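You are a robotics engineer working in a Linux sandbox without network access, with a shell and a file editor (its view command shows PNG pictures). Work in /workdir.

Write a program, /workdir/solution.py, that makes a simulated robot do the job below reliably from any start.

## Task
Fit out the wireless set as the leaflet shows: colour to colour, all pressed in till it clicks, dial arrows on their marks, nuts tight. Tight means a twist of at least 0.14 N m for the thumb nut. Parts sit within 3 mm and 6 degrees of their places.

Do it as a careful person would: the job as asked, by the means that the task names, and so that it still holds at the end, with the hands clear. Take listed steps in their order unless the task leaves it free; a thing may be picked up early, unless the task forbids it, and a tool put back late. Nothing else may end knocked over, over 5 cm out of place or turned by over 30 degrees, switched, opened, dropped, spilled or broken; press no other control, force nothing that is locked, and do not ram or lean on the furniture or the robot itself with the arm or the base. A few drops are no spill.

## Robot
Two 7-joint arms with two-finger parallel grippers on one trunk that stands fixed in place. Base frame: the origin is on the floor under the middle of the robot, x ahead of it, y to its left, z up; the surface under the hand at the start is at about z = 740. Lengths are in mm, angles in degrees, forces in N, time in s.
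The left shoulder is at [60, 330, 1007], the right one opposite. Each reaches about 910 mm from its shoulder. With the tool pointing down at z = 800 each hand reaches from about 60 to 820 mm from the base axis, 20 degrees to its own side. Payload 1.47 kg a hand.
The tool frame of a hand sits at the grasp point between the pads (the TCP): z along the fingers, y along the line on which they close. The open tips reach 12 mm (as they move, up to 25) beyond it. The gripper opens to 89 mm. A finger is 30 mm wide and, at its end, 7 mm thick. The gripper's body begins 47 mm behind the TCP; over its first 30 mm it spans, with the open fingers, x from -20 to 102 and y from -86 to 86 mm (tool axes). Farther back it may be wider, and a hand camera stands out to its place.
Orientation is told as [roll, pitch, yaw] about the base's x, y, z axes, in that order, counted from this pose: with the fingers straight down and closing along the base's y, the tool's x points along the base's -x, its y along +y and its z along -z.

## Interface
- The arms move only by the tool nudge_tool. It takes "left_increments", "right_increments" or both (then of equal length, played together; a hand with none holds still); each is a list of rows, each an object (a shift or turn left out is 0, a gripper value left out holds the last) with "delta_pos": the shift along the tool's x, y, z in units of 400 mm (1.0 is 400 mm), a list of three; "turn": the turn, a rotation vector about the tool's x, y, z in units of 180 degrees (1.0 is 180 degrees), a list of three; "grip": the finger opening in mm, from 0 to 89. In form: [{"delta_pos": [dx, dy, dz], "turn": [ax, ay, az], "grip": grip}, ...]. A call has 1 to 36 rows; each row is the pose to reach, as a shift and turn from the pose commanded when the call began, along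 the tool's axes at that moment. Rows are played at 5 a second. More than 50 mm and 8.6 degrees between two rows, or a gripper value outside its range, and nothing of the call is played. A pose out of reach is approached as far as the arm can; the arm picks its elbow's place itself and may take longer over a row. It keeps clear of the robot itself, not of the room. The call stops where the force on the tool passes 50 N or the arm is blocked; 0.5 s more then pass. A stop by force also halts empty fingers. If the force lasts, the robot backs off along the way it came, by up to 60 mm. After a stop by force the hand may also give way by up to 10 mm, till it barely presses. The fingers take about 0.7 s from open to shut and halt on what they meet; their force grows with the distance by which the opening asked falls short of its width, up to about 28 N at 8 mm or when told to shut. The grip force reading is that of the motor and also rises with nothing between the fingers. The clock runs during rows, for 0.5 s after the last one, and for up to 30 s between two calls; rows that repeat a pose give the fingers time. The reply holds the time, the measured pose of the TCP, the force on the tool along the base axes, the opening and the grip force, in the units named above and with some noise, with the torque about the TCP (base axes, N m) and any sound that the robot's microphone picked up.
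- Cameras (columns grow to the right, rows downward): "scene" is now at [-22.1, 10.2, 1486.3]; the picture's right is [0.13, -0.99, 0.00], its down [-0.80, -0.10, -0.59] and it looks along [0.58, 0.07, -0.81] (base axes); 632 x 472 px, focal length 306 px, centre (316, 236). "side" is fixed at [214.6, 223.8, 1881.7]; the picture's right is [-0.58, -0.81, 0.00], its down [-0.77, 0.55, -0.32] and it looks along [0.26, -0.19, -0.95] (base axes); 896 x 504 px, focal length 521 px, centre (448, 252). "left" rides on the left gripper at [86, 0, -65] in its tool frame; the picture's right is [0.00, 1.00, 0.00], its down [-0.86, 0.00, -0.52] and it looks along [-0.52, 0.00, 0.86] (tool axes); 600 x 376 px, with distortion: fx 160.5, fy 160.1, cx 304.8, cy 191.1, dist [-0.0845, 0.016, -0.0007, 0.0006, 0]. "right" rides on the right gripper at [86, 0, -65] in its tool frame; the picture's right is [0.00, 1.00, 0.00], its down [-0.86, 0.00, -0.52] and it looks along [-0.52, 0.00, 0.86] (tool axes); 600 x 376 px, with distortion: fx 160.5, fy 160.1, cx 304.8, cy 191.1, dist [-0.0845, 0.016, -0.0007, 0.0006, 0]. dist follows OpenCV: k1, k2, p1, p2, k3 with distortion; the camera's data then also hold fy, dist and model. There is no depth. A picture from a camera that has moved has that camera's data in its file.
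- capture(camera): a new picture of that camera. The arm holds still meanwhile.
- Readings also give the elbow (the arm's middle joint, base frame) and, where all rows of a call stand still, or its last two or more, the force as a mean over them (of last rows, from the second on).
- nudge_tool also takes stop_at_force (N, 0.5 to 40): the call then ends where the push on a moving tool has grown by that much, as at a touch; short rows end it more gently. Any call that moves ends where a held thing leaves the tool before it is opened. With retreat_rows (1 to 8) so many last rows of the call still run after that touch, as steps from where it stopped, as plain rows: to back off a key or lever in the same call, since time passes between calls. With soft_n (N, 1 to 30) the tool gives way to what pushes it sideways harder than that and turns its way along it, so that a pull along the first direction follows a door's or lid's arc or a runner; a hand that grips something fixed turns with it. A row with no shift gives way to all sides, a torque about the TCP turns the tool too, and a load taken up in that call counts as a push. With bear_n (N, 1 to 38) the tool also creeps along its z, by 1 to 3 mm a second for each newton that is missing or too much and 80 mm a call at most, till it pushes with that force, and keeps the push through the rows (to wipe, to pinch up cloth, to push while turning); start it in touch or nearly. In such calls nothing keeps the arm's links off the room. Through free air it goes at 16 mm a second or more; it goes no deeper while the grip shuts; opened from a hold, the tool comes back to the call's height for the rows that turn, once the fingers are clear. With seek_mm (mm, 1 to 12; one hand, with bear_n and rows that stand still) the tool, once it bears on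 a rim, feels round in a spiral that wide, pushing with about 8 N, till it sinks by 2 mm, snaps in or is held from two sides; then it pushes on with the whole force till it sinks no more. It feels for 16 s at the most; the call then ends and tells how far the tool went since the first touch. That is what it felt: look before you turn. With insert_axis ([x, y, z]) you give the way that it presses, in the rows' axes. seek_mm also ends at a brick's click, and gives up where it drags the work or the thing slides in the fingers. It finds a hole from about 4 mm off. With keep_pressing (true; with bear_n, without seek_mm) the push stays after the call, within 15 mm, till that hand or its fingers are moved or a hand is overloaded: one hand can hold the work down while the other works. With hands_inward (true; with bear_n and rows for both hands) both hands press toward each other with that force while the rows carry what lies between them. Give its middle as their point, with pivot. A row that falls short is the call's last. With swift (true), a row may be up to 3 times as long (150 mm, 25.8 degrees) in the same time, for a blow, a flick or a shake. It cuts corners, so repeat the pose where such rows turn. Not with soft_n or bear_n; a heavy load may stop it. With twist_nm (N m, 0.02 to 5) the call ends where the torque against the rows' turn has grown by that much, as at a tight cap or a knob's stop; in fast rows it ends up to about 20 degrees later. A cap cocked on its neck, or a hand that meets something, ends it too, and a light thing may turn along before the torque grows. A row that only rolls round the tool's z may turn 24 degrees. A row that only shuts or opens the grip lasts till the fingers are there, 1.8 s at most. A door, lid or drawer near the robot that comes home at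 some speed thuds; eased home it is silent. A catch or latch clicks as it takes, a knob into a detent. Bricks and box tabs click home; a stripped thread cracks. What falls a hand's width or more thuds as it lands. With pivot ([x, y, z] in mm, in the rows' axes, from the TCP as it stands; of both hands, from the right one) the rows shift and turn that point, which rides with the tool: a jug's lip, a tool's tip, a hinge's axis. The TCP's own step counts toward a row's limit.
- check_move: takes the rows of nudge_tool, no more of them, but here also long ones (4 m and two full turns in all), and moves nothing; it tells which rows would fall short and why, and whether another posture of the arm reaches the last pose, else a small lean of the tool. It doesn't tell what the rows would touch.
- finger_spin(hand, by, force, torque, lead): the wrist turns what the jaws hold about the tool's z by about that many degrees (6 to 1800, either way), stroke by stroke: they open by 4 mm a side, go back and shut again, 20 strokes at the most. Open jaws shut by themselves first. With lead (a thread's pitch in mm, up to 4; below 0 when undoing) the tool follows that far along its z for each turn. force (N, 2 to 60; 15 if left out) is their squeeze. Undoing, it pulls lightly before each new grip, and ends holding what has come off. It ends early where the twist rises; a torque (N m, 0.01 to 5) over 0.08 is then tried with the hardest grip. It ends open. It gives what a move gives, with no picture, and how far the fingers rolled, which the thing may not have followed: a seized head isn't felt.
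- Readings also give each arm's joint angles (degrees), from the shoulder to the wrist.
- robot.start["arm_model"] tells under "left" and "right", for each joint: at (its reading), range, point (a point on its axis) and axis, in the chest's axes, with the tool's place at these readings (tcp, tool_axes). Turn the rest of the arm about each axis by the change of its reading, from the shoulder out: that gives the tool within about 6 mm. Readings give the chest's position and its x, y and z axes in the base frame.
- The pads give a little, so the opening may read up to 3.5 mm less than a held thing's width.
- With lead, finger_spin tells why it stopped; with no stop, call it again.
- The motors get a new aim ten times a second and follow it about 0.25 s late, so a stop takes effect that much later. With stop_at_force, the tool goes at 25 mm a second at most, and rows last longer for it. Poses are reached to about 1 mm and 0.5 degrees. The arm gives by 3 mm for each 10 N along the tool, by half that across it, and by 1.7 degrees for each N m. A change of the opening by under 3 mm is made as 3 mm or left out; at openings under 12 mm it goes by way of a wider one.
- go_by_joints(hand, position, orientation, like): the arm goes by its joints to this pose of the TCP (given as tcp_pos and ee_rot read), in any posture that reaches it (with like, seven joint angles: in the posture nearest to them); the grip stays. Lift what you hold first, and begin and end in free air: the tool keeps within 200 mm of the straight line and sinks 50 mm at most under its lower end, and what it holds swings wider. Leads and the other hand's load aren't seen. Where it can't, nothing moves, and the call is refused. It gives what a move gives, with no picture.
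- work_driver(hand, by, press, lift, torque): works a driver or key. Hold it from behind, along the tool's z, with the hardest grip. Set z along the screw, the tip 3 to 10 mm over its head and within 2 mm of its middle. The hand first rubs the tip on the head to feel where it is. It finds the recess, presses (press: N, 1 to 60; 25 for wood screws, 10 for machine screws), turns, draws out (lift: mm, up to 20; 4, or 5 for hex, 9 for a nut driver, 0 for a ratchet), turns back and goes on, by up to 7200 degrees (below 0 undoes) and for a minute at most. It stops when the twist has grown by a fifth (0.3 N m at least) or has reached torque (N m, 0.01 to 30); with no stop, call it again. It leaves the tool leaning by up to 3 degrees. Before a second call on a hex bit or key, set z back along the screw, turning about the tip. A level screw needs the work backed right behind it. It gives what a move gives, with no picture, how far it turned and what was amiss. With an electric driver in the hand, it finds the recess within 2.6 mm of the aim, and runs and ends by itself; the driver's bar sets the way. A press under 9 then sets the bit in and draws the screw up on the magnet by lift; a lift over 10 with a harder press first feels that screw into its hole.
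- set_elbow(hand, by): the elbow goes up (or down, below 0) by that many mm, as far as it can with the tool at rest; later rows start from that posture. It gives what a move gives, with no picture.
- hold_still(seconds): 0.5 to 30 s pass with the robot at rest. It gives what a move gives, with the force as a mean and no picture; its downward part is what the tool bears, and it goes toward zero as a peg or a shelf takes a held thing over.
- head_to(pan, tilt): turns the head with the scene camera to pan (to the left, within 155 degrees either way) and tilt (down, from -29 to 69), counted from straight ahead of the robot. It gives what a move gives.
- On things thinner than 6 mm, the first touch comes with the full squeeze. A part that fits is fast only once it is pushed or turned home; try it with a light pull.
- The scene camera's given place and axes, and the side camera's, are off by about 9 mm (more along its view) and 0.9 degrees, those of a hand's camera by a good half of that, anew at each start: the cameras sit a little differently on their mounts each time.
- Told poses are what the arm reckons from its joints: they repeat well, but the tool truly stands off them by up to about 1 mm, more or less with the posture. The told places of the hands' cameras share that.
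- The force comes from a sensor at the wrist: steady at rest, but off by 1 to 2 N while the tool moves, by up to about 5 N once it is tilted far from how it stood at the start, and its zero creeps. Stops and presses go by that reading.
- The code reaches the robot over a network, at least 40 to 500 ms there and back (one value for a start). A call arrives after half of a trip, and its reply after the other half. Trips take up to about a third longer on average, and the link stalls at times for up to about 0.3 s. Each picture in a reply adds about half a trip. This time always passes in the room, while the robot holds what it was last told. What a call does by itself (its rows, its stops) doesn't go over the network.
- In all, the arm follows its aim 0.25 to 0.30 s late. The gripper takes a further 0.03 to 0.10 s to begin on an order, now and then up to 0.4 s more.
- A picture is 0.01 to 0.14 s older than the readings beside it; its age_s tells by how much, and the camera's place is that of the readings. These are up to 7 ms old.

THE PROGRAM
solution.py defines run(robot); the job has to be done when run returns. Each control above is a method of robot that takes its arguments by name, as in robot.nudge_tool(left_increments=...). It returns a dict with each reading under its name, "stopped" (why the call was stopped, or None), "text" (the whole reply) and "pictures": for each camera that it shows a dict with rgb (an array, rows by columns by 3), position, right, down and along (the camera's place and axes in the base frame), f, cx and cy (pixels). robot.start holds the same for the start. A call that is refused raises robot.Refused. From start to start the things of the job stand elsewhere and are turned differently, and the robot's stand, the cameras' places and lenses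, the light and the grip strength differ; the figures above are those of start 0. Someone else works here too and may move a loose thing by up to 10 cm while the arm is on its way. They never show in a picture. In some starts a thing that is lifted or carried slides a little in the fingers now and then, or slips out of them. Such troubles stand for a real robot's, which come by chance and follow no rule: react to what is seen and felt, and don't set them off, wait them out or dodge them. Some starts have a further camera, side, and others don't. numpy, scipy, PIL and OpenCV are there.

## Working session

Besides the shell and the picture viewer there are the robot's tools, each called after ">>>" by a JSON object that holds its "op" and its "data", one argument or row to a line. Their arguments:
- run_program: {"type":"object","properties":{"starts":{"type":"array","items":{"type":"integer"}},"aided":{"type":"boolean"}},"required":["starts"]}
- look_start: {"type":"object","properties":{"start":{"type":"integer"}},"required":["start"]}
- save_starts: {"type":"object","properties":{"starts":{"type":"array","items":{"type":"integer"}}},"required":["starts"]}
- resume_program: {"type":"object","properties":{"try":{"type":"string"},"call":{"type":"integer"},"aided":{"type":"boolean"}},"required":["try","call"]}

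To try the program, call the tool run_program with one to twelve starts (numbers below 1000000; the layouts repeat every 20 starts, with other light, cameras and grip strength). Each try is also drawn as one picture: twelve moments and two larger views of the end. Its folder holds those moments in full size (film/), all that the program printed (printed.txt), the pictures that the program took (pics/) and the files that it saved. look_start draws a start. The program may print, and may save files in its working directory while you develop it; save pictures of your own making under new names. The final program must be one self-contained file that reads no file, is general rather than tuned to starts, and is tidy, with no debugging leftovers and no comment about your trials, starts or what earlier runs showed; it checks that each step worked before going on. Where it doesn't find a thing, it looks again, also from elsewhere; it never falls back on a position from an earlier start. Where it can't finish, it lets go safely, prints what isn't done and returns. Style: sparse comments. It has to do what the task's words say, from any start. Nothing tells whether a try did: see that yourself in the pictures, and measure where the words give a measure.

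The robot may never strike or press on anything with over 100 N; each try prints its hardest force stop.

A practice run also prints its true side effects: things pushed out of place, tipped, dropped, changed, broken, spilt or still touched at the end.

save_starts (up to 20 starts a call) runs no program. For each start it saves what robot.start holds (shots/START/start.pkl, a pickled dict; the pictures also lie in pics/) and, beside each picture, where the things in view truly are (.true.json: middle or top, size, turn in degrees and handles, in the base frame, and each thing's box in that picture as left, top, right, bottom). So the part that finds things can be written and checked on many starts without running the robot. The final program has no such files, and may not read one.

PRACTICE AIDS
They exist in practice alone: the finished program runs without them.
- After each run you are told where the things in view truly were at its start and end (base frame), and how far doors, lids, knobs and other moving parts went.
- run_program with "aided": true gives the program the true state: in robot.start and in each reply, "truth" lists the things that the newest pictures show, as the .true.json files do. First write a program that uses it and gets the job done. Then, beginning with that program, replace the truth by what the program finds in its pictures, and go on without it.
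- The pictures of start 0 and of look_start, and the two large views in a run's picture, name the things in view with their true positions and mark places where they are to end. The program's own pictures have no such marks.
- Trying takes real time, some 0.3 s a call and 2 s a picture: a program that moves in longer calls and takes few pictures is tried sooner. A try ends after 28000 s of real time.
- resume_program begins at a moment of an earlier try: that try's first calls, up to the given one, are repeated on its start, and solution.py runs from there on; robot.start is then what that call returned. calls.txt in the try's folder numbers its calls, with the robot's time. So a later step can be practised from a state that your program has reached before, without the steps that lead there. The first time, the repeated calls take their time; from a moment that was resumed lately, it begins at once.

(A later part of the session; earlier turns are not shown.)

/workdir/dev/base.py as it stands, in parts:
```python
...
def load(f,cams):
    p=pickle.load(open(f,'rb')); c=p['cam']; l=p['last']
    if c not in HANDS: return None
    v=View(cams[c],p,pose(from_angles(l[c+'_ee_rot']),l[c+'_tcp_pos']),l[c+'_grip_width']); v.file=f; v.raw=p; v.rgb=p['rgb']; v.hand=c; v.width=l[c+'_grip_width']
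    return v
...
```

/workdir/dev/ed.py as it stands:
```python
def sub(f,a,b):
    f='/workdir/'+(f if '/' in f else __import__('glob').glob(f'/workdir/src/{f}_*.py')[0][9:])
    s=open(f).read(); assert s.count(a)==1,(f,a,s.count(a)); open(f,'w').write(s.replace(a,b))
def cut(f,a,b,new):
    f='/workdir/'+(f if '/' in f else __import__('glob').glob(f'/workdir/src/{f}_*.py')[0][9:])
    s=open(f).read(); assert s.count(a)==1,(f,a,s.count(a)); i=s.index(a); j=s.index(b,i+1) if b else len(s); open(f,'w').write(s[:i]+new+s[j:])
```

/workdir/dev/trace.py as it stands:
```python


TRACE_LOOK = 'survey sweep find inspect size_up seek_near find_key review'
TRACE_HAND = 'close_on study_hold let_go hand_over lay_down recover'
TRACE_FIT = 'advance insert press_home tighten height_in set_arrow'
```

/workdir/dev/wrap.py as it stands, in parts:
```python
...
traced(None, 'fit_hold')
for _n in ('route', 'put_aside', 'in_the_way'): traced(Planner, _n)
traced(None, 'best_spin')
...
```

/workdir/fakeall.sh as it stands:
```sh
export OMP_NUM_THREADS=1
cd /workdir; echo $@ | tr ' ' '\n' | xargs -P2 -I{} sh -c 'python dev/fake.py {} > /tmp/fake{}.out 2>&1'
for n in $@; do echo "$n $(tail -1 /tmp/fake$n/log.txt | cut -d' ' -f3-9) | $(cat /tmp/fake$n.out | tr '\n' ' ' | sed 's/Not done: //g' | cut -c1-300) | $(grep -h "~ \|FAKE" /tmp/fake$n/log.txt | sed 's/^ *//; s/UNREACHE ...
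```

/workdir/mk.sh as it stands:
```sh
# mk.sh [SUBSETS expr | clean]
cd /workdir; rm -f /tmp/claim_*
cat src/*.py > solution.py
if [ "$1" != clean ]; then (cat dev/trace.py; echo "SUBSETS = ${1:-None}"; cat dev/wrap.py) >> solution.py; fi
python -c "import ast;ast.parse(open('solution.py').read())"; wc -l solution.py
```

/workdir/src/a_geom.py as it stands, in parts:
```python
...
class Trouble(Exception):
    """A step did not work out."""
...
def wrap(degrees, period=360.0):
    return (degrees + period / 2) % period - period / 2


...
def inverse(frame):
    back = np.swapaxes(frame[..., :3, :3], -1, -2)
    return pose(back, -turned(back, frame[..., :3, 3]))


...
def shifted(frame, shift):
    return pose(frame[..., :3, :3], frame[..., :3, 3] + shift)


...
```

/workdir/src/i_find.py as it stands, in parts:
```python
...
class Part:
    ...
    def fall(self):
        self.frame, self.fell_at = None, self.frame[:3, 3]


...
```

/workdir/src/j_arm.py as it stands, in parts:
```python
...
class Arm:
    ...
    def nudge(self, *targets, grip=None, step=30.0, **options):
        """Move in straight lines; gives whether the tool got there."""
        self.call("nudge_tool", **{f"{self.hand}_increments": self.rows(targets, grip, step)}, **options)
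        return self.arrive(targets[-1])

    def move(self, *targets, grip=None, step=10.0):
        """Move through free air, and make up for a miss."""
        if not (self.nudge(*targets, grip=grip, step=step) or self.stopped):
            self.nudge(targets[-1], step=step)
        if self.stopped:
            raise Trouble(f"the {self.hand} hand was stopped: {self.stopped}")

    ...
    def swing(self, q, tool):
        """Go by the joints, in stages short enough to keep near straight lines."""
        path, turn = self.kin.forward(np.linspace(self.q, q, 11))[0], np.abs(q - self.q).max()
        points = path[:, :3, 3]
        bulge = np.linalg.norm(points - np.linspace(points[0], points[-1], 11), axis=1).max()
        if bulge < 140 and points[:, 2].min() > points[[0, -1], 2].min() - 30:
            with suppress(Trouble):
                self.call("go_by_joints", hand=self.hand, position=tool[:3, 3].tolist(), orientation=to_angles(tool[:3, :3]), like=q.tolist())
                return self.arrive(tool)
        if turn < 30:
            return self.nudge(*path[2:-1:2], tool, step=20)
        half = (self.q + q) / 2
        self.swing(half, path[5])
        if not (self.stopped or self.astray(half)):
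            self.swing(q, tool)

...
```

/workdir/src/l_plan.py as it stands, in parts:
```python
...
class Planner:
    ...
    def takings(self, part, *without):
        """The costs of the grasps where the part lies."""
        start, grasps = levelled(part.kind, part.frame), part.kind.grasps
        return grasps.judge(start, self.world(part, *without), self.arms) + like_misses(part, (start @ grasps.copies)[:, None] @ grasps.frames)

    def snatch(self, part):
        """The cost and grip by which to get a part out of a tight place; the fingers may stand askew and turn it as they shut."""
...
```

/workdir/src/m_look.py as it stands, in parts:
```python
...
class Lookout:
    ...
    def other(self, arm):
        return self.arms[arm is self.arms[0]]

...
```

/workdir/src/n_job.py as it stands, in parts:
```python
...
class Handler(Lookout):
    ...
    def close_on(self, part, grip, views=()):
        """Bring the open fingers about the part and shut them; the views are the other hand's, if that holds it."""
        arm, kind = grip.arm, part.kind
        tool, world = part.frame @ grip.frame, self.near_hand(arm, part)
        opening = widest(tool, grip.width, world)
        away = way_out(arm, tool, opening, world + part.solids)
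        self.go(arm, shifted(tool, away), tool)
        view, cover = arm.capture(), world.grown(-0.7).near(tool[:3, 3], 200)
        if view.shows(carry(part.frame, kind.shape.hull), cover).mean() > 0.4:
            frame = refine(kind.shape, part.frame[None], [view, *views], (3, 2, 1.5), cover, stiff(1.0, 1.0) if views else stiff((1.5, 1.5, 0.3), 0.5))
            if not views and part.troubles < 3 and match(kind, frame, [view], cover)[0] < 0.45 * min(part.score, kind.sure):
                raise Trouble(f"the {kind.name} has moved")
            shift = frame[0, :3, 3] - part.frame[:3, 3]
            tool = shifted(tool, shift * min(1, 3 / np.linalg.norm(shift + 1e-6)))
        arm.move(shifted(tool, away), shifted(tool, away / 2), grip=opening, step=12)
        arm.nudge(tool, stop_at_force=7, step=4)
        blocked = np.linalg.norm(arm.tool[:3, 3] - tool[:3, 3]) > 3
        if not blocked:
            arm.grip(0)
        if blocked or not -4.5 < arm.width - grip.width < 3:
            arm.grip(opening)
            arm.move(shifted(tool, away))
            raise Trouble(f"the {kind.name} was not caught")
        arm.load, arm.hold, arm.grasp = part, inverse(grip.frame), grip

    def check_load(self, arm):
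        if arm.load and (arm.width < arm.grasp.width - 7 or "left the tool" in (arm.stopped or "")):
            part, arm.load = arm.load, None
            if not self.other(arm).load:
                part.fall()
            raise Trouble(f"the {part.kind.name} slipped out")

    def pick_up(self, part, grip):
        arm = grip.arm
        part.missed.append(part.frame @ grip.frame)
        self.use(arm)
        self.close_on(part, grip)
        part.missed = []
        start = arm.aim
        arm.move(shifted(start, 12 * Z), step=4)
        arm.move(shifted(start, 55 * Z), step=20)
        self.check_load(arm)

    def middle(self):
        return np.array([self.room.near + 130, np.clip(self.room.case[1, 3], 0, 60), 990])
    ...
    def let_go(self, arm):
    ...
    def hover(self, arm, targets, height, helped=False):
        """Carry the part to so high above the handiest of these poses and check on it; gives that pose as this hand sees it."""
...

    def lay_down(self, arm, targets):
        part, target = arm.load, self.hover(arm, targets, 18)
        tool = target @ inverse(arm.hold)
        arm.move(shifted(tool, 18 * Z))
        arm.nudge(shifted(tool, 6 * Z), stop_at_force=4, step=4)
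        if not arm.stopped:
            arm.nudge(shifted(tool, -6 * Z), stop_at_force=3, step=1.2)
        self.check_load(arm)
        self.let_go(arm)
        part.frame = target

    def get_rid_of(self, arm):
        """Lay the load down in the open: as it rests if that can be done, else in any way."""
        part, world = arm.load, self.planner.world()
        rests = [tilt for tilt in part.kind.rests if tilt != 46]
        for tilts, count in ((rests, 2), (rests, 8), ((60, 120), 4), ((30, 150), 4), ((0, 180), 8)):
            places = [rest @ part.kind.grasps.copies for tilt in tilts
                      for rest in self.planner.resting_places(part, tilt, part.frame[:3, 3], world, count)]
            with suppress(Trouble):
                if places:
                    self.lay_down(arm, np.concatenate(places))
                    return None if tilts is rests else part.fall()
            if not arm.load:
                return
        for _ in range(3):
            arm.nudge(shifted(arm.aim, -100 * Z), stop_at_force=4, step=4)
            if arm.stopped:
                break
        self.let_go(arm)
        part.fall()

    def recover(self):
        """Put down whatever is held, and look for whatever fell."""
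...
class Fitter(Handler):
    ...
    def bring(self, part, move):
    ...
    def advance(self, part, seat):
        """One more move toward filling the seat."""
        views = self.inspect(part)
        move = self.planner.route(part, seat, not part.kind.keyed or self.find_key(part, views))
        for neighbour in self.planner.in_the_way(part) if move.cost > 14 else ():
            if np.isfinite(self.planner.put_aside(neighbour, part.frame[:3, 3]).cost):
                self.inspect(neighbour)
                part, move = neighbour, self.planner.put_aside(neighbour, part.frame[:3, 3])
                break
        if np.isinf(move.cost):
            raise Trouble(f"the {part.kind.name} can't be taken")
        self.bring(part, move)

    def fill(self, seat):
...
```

```bash
cd /workdir && export OMP_NUM_THREADS=1; python dev/t65.py "7:yellow plug" "7:blue plug" "10:red plug" "10:blue valve" "12:yellow plug" "14:orange valve" "0:blue valve" "6:blue valve" "6:orange valve" 2>&1 | tail -9; cat dev/fake.py | head -120
```

```text
7:yellow plug [607. 434. 749.] take inf snatch inf  t1
7:blue plug [622. 678. 747.] take inf snatch 1.8 left w14 tool[ 12.   0. -77.] skew1 at[ 2. -1.  8.] gap1.4 body10 t1
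10:red plug [591. 245. 747.] take inf snatch 1.0 left w20 tool[ -1.  -8. -90.] skew21 at[ 3. -1.  1.] gap2.1 body11 t1
10:blue valve [757.  50. 759.] take inf snatch 4.1 left w53 tool[  5.  18. 149.] skew48 at[ 5.  9. 23.] gap5.2 body9 t1
12:yellow plug [245. 550. 747.] take inf snatch 3.1 left w18 tool[   1.  -13. -145.] skew27 at[ 2. -7. 22.] gap2.0 body47 t1
14:orange valve [695. 393. 762.] take inf snatch 3.2 left w56 tool[ 14. -17. -63.] skew-51 at[ 8. -9. 28.] gap4.5 body14 t2
0:blue valve [560. 277. 760.] take 4.2 snatch 0.4 left w26 tool[ 16.  -0. 173.] skew-0 at[  3.  -1. -31.] gap4.5 body19 t2
6:blue valve [689. 643. 759.] take 7.6 snatch 1.1 left w28 tool[ 23.   0. -19.] skew4 at[  3.   1. -32.] gap3.1 body17 t2
6:orange valve [664. 218. 759.] take 4.0 snatch 1.1 left w48 tool[ 1.  6. 38.] skew-21 at[ 7. -0. 26.] gap4.6 body11 t2
# kinematic dry run with perception stubbed: python dev/fake.py N
exec(open('/workdir/dev/base.py').read())
n=int(sys.argv[1]); os.makedirs(f'/tmp/fake{n}',exist_ok=True); os.chdir(f'/tmp/fake{n}')
exec(open('/workdir/dev/trace.py').read()); SUBSETS=None; exec(compile(open('/workdir/dev/wrap.py').read(),'/workdir/dev/wrap.py','exec'))
ROOM,FOUND=pickle.load(open(f'/workdir/ds/found{n}.pkl','rb'))
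class Fake:
    class Refused(Exception): pass
    def __init__(s):
        s.start=pickle.load(open(f'/workdir/shots/{n}/start.pkl','rb')); s.st={k:v for k,v in s.start.items() if k.startswith(HANDS)}; s.t=0
        s.K={h:Kinematics(s.start['arm_model'][h],pose(np.array(s.start['chest axes']).T,s.start['chest position'])) for h in HANDS}
        s.T={h:pose(from_angles(s.st[h+'_ee_rot']),s.st[h+'_tcp_pos']) for h in HANDS}
    def put(s,h,T,q=None):
        q0=np.array(s.st[h+'_joint angles']) if q is None else np.array(q); _,Q,_=s.K[h].postures(T[None],.5)
        d=np.abs(Q-q0).max(1) if len(Q) else [999]
        if np.min(d)>30: log('FAKE UNREACHED',fr(T),np.min(d)); return False
        s.T[h]=T; s.st[h+'_joint angles']=Q[d.argmin()].tolist(); s.st[h+'_tcp_pos']=T[:3,3].tolist(); s.st[h+'_ee_rot']=to_angles(T[:3,:3]); return True
    def reply(s,text='',stopped=None): return dict(s.st,time=s.t,text=text,stopped=stopped)
    def nudge_tool(s,**kw):
        for h in HANDS:
            rows=kw.get(h+'_increments')
            if not rows: continue
            assert len(rows)<=36,len(rows); T0=s.T[h]; s.t+=len(rows)*.2+.5
            for r in rows:
                if not s.put(h,T0@twist(np.r_[np.array(r.get('delta_pos',[0,0,0]))*400,np.array(r.get('turn',[0,0,0]))*180])): break
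                if 'grip' in r: s.st[h+'_grip_width']=r['grip'] if r['grip']>0 or len(rows)>1 else WANT[0]
            if 'bear_n' in kw:
                s.t+=14; s.put(h,shifted(s.T[h],-WANT[1]*Z)); return s.reply('heard: snap' if WANT[2] else '')
        return s.reply()
    def go_by_joints(s,hand,position,orientation,like):
        s.t+=np.abs(np.array(like)-s.st[hand+'_joint angles']).max()/55+1.2; s.put(hand,pose(from_angles(orientation),position),like); return s.reply()
    def finger_spin(s,hand,**k): s.t+=140; s.put(hand,shifted(s.T[hand],-4*Z)); return s.reply('','torque')
    def capture(s,camera):
        C=s.T[camera]@CAMERA; return dict(text='',pictures={camera:dict(s.start['pictures'][camera],position=C[:3,3],right=C[:3,0],down=C[:3,1],along=C[:3,2])})
WANT=[0,0,0]
_c=Handler.close_on
def close_on(self,part,grip,*a): WANT[0]=grip.width-1; return _c(self,part,grip,*a)
Handler.close_on=close_on
_i=Fitter.insert
def insert(self,arm,seat,target): WANT[1]=seat.entry+3; WANT[2]=seat.kind.name not in('link','nut','knob'); return _i(self,arm,seat,target)
Fitter.insert=insert
spot_case=lambda v:(ROOM.case,.4); find_tray=lambda v,c,e:ROOM.trays[(e+1)//2]; balance=lambda *a:None
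calibrate=lambda v,c,*a:(c,np.ones(50,bool)); tune=lambda v,g,c:g[0]
def measure(self,v): self.near,self.right,self.left,self.far,self.extras=ROOM.near,ROOM.right,ROOM.left,ROOM.far,ROOM.extras
def measure_back(self,v,c): self.back=union(leaning_wall(f[0,3]-h[0]+3,f[1,3]-h[1]+3,f[1,3]+h[1]-3) for f,h in zip(ROOM.back.frames,ROOM.back.halves))
Room.measure,Room.measure_back=measure,measure_back
def find_parts(parts,*a):
    for p in parts:
        for i,(k,f,s) in enumerate(FOUND):
            if k==p.kind.name: p.frame,p.score=f,s; del FOUND[i]; break
_refine=refine
def refine(shape,frames,views,*a): _refine(shape,frames,views,*a); return frames
match=lambda k,f,*a:np.full(len(f),.6); polish=lambda k,f,*a:(f[0],.6); fit_at=lambda k,p,pl,*a:(pose(),0); best_spin=lambda k,f,*a:(f,.6)
run(Fake())
```

```bash
cd /workdir && python - <<'E'
exec(open('/workdir/dev/ed.py').read())
sub('n','''        if blocked or not -4.5 < arm.width - grip.width < 3:''','''        if blocked or not (6 if grip.askew else grip.width - 4.5) < arm.width < grip.width + 3:''')
cut('n','    def check_load(self, arm):','    def pick_up(','''    def check_load(self, arm):
        if arm.load and (arm.width < 4 or "left the tool" in (arm.stopped or "")):
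            part, arm.load = arm.load, None
            if not self.other(arm).load:
                part.fall()
            raise Trouble(f"the {part.kind.name} slipped out")
        if arm.load and not arm.grasp.askew and arm.width < arm.grasp.width - 7:
            arm.grasp.askew = True
            raise Trouble(f"the {arm.load.kind.name} has shifted in the fingers")

''')
cut('n','    def lay_down(self, arm, targets):','    def get_rid_of(','''    def lay_down(self, arm, targets):
        part, height = arm.load, 40 if arm.grasp.askew else 18
        target = self.hover(arm, targets, height)
        tool = target @ inverse(arm.hold)
        arm.move(shifted(tool, height * Z))
        arm.nudge(shifted(tool, 6 * Z), stop_at_force=4, step=4)
        if not arm.stopped:
            arm.nudge(shifted(tool, -6 * Z), stop_at_force=3, step=1.2)
        self.check_load(arm)
        self.let_go(arm)
        part.frame = target
        if arm.grasp.askew:
            part.fall()

''')
sub('n','''            with suppress(Trouble):
                if places:
                    self.lay_down(arm, np.concatenate(places))
                    return None if tilts is rests else part.fall()
            if not arm.load:''','''            arm.grasp.askew |= tilts is not rests
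            with suppress(Trouble):
                if places:
                    self.lay_down(arm, np.concatenate(places))
            if not arm.load:''')
sub('n','''                self.check_load(arm)
                if arm.load and self.other(arm).load:''','''                self.check_load(arm)
            with suppress(Trouble):
                if arm.load and self.other(arm).load:''')
sub('n','''        if np.isinf(move.cost):
            raise Trouble(f"the {part.kind.name} can't be taken")
        self.bring(part, move)
''','''        taking = self.planner.takings(part).min() if np.isfinite(move.cost) else np.inf
        cost, grip = self.planner.snatch(part) if taking > 7 else (np.inf, None)
        if cost + 5 < taking:
            self.pick_up(part, grip)
            return self.recover()
        if np.isinf(move.cost):
            raise Trouble(f"the {part.kind.name} can't be taken")
        self.bring(part, move)
''')
sub('dev/wrap.py',"('route', 'put_aside', 'in_the_way')","('route', 'put_aside', 'in_the_way', 'snatch')")
E
bash fakeall.sh 7 10 12 14 2>&1 | cut -c1-500
```

```text
7 cpu 79 rss 203 t 2060.476808527152 |  |  12 FAKE ; 2 out of reach; 4 the knob was not caught;
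10 cpu 83 rss 204 t 2689.5109703057415 | red plug blue valve  |  10 FAKE ; 1 out of reach; 8 the nut was not caught;
12 cpu 98 rss 202 t 2838.721551414189 | red plug yellow plug  |  6 FAKE ; 1 no clear way; 16 out of reach; 4 the knob was not caught; 5 the way is too winding;
14 cpu 63 rss 211 t 2393.3870299984987 | silver valve orange valve  |  7 out of reach;
```

```bash
cd /workdir && grep -n "snatch" /tmp/fake10/log.txt | cut -c1-170 | head -6; grep -n -A28 "< snatch" /tmp/fake10/log.txt | head -60 | cut -c1-150; grep -m2 -B4 -A2 "FAKE UNR" /tmp/fake10/log.txt | cut -c1-190
```

```text
936: > snatch <red plug [591.  245.3 746.9] z[36 93  2] x81 s=0.60 >
937: < snatch [0.99 grip left w20 [-22.   -0.    4.5] z[ 99  -5 -15] x66] cpu 1.0
1504: > snatch <blue valve [756.7  49.8 759. ] z[ 16 -98  13] x-110 s=0.60 >
1505: < snatch [3.78 grip left w50 [-19.3   3.2  19.3] z[95 18 24] x115] cpu 1.1
937: < snatch [0.99 grip left w20 [-22.   -0.    4.5] z[ 99  -5 -15] x66] cpu 1.0
938- > close_on <red plug [591.  245.3 746.9] z[36 93  2] x81 s=0.60 > grip left w20 [-22.   -0.    4.5] z[ 99  -5 -15] x66
939-  #687 go_by l t=1244 [ 430.  360. 1080.] [   0.   -0. -135.] F [0. 0. 0.] g 89.0    0s
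940-  #688 go_by l t=1246 [592.9 255.4 813.5] [ -0.  -8. -91.] F [0. 0. 0.] g 89.0    0s
941-  #690 nudge l t=1247 [592.8 252.3 791.2] [ -0.  -8. -91.] F [0. 0. 0.] g 28.08263755225539    0s
942-  #691 nudge l t=1249 [592.6 249.1 768.9] [ -0.  -8. -91.] F [0. 0. 0.] g 28.08263755225539 {'stop_at_force': 7}   0s
943-  #692 nudge l t=1249 [592.6 249.1 768.9] [ -0.  -8. -91.] F [0. 0. 0.] g 19.08263755225539    0s
944- < close_on  cpu 0.2
945- #693 nudge l t=1250 [592.6 249.1 780.9] [ -0.  -8. -91.] F [0. 0. 0.] g 19.08263755225539    0s
946- #694 nudge l t=1252 [592.6 249.1 823.9] [ -0.  -8. -91.] F [0. 0. 0.] g 19.08263755225539    0s
947- > recover
948-  > lay_down left <red plug [591.  245.3 801.9] z[36 93  2] x81 s=0.60 > arr(240, 4, 4)
949-   #695 go_by l t=1254 [527.  388.8 873.9] [  -0.   -8. -159.] F [0. 0. 0.] g 19.08263755225539    0s
950-   #696 go_by l t=1256 [549.5 526.9 823.9] [  -0.   -8. -159.] F [0. 0. 0.] g 19.08263755225539    0s
951-   #697 nudge l t=1256 [549.5 526.9 808.9] [  -0.   -8. -159.] F [0. 0. 0.] g 19.08263755225539    0s
952-   > study_hold left <red plug [545.4 527.  786.9] z[100   0   2] x0 s=0.60 > False
953-    > fit_hold left <red plug [545.4 527.  786.9] z[100   0   2] x0 s=0.60 > [v698]
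954-    < fit_hold [[545.4 527.  786.9] z[100   0   2] x0 0.60 0.60] cpu 0.0
955-   < study_hold [594.8  31.4   0. ] z[  0   0 100] x-90 cpu 0.0
956-   #699 nudge l t=1257 [549.5 526.9 808.9] [  -0.   -8. -159.] F [0. 0. 0.] g 19.08263755225539    0s
957-   #700 nudge l t=1259 [549.5 526.9 774.9] [  -0.   -8. -159.] F [0. 0. 0.] g 19.08263755225539 {'stop_at_force': 4}   0s
958-   #701 nudge l t=1262 [549.5 526.9 762.9] [  -0.   -8. -159.] F [0. 0. 0.] g 19.08263755225539 {'stop_at_force': 3}   0s
959-   > let_go left <red plug [545.4 527.  740.9] z[100   0   2] x-0 s=0.60 >
960-    #702 nudge l t=1263 [549.5 526.9 762.9] [  -0.   -8. -159.] F [0. 0. 0.] g 34.08263755225539    0s
961-    #703 nudge l t=1264 [550.9 527.4 772.8] [  -0.   -8. -159.] F [0. 0. 0.] g 34.08263755225539    0s
962-    #704 nudge l t=1265 [556.2 529.4 812.4] [  -0.   -8. -159.] F [0. 0. 0.] g 34.08263755225539    0s
963-   < let_go  left cpu 0.1
964-  < lay_down  left cpu 0.5
965-  > seek_near <red plug None s=0.60 > [545.4 527.  746.9]
--
1505: < snatch [3.78 grip left w50 [-19.3   3.2  19.3] z[95 18 24] x115] cpu 1.1
1506- > close_on <blue valve [756.7  49.8 759. ] z[ 16 -98  13] x-110 s=0.60 > grip left w50 [-19.3   3.2  19.3] z[95 18 24] x115
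1507-  #1120 go_by l t=1852 [ 672.6  119.5 1067.8] [-0. -7.  5.] F [0. 0. 0.] g 89.0    0s
1508-  #1121 go_by l t=1856 [768.5  40.  824.8] [ 10.  20. 143.] F [0. 0. 0.] g 89.0    0s
1509-  #1123 nudge l t=1857 [766.2  37.  802.6] [ 10.  20. 143.] F [0. 0. 0.] g 58.007524223477674    0s
1510-  #1124 nudge l t=1858 [763.9  34.1 780.4] [ 10.  20. 143.] F [0. 0. 0.] g 58.007524223477674 {'stop_at_force': 7}   0s
1511-  #1125 nudge l t=1859 [763.9  34.1 780.4] [ 10.  20. 143.] F [0. 0. 0.] g 49.007524223477674    0s
1512- < close_on  cpu 0.2
1513- #1126 nudge l t=1860 [763.9  34.1 792.4] [ 10.  20. 143.] F [0. 0. 0.] g 49.007524223477674    0s
1514- #1127 nudge l t=1861 [763.9  34.1 835.4] [ 10.  20. 143.] F [0. 0. 0.] g 49.007524223477674    0s
1515- > recover
1516-  > lay_down left <blue valve [756.7  49.8 814. ] z[ 16 -98  13] x-110 s=0.60 > arr(240, 4, 4)
1517-   #1128 go_by l t=1863 [ 627.6   65.7 1115.4] [ 10.  20. 143.] F [0. 0. 0.] g 49.007524223477674    0s
1518-   #1129 go_by l t=1865 [ 488.6 -329.6  851.7] [  7.  23. 133.] F [0. 0. 0.] g 49.007524223477674    0s
1519-   #1130 nudge l t=1866 [ 488.6 -329.6  836.7] [  7.  23. 133.] F [0. 0. 0.] g 49.007524223477674    0s
1520-   > study_hold left <blue valve [ 485.4 -313.   815.1] z[  0 -99  13] x-90 s=0.60 > True
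1521-    > fit_hold left <blue valve [ 485.4 -313.   815.1] z[  0 -99  13] x-90 s=0.60 > [v1131]
1522-    < fit_hold [[ 485.4 -313.   815.1] z[  0 -99  13] x-90 0.60 0.60] cpu 0.0
1523-    #1132 go_by r t=1868 [ 330. -440. 1240.] [-0. -0. 90.] F [0. 0. 0.] g 89.0    0s
1524-    #1133 go_by r t=1870 [ 573.  -363.6  836.6] [ -0. -39. 150.] F [0. 0. 0.] g 89.0    0s
1525-    #1135 go_by r t=1873 [ 485.4 -414.2  836.6] [ -0. -39.  90.] F [0. 0. 0.] g 89.0    0s
1526-    #1137 go_by r t=1874 [ 485.4 -414.2 1116.6] [  0. -39.  90.] F [0. 0. 0.] g 89.0    0s
1527-    #1138 go_by r t=1876 [ 330. -440. 1130.] [ -0.  -0. 120.] F [0. 0. 0.] g 89.0    0s
1528-    > fit_hold left <blue valve [ 485.4 -313.   815.1] z[  0 -99  13] x-90 s=0.60 > [v1131 v1134 v1136]
1529-    < fit_hold [[ 485.4 -313.   815.1] z[  0 -99  13] x-90 0.60 0.60] cpu 0.1
1530-   < study_hold [594.8  31.4   0. ] z[  0   0 100] x-90 cpu 0.7
1531-   #1139 nudge l t=1877 [ 488.6 -329.6  836.7] [  7.  23. 133.] F [0. 0. 0.] g 49.007524223477674    0s
1532-   #1140 nudge l t=1879 [ 488.6 -329.6  802.7] [  7.  23. 133.] F [0. 0. 0.] g 49.007524223477674 {'stop_at_force': 4}   0s
1533-   #1141 nudge l t=1882 [ 488.6 -329.6  790.7] [  7.  23. 133.] F [0. 0. 0.] g 49.007524223477674 {'stop_at_force': 3}   0s
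  #122 nudge r t=153 [ 439.4 -282.   783.9] [ -0.  -0. -99.] F [0. 0. 0.] g 36.0 {'stop_at_force': 7}   0s
  #123 nudge r t=154 [ 439.4 -282.   783.9] [ -0.  -0. -99.] F [0. 0. 0.] g 15    0s
 < close_on  cpu 0.2
 #124 nudge r t=155 [ 439.4 -282.   795.9] [ -0.  -0. -99.] F [0. 0. 0.] g 15    0s
 FAKE UNREACHED [ 439.4 -282.   810.2] z[   0    0 -100] x81 35.23661271196596
 #125 nudge r t=156 [ 439.4 -282.   795.9] [ -0.  -0. -99.] F [0. 0. 0.] g 15    0s
 FAKE UNREACHED [ 439.4 -282.   810.2] z[   0    0 -100] x81 35.23661271196596
 #126 nudge r t=157 [ 439.4 -282.   795.9] [ -0.  -0. -99.] F [0. 0. 0.] g 15    0s
 > insert right <link [ 439.4 -282.   778.4] z[  0   0 100] x81 s=0.60 > seat link arr(2, 4, 4)
```

```bash
cd /workdir && grep -h "^END\|^BEGIN" runs/010*/log.txt | cut -c1-70; free -m; df -h /workdir | tail -1; du -sh runs runs_old; bash mk.sh
```

```text
BEGIN 9 14:05:04 /workdir/runs/010_start301
END 15:09:30 cpu 123 rss 582 t 2706.5
BEGIN 4 14:04:31 /workdir/runs/010_start303
BEGIN 3 14:04:10 /workdir/runs/010_start308
END 15:22:57 cpu 282 rss 580 t 3612.6
BEGIN 5 14:04:31 /workdir/runs/010_start309
BEGIN 1 14:04:01 /workdir/runs/010_start311
END 15:14:43 cpu 159 rss 580 t 3268.8
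BEGIN 0 14:04:01 /workdir/runs/010_start313
BEGIN 2 14:04:07 /workdir/runs/010_start314
END 15:13:04 cpu 153 rss 579 t 3318.9
BEGIN 6 14:04:38 /workdir/runs/010_start316
END 15:32:57 cpu 141 rss 551 t 3752.3
BEGIN 8 14:05:04 /workdir/runs/010_start317
END 15:23:50 cpu 168 rss 564 t 3519.9
BEGIN 7 14:04:42 /workdir/runs/010_start318
END 14:53:55 cpu 102 rss 571 t 2179.1
               total        used        free      shared  buff/cache   available
Mem:            3984         380        3425          13         434        3604
Swap:              0           0           0
/dev/vda        252G  4.8G   77G   6% /
3.3G	runs
6.3M	runs_old
2506 solution.py
```

```bash
cd /workdir && for s in 303 309 313; do echo == $s; tail -c 300 runs/010_start$s/printed.txt; tail -2 runs/010_start$s/log.txt | cut -c1-200; tail -1 runs/010_start$s/calls.txt | cut -c1-200; done; ls runs/010_start303 | head -20
```

```text
== 303
^^^^^^^^^^^^^^^^^^^^^^^^^^^^
  File "solution.py", line 1102, in call
    reply = getattr(self.robot, control)(**arguments)
  File "solution.py", line 2185, in f
    if STATE['t'] > 4000: raise RuntimeError('too long')
                          ^^^^^^^^^^^^^^^^^^^^^^^^^^^^^^
RuntimeError: too long


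  END 15:30:21 cpu 654 rss 543 t 4001.7
2337 4001.7 s go_by_joints
== 309
^^^^^^^^^^^^^^^^^^^^^^^^^^^^
  File "solution.py", line 1102, in call
    reply = getattr(self.robot, control)(**arguments)
  File "solution.py", line 2185, in f
    if STATE['t'] > 4000: raise RuntimeError('too long')
                          ^^^^^^^^^^^^^^^^^^^^^^^^^^^^^^
RuntimeError: too long


  END 15:35:58 cpu 190 rss 579 t 4001.3
2184 4001.3 s go_by_joints
== 313
self.hand)["pictures"][self.hand], self.tool, self.width)
                             ~~~~~~~~~~~~~~~~~~^^^^^^^^^^^^^^^^^^
  File "solution.py", line 2185, in f
    if STATE['t'] > 4000: raise RuntimeError('too long')
                          ^^^^^^^^^^^^^^^^^^^^^^^^^^^^^^
RuntimeError: too long


  END 15:32:43 cpu 217 rss 581 t 4002.2
1980 4002.2 s go_by_joints
calls.txt
events.pkl
film
film.png
log.txt
pics
printed.txt
solution.py
```

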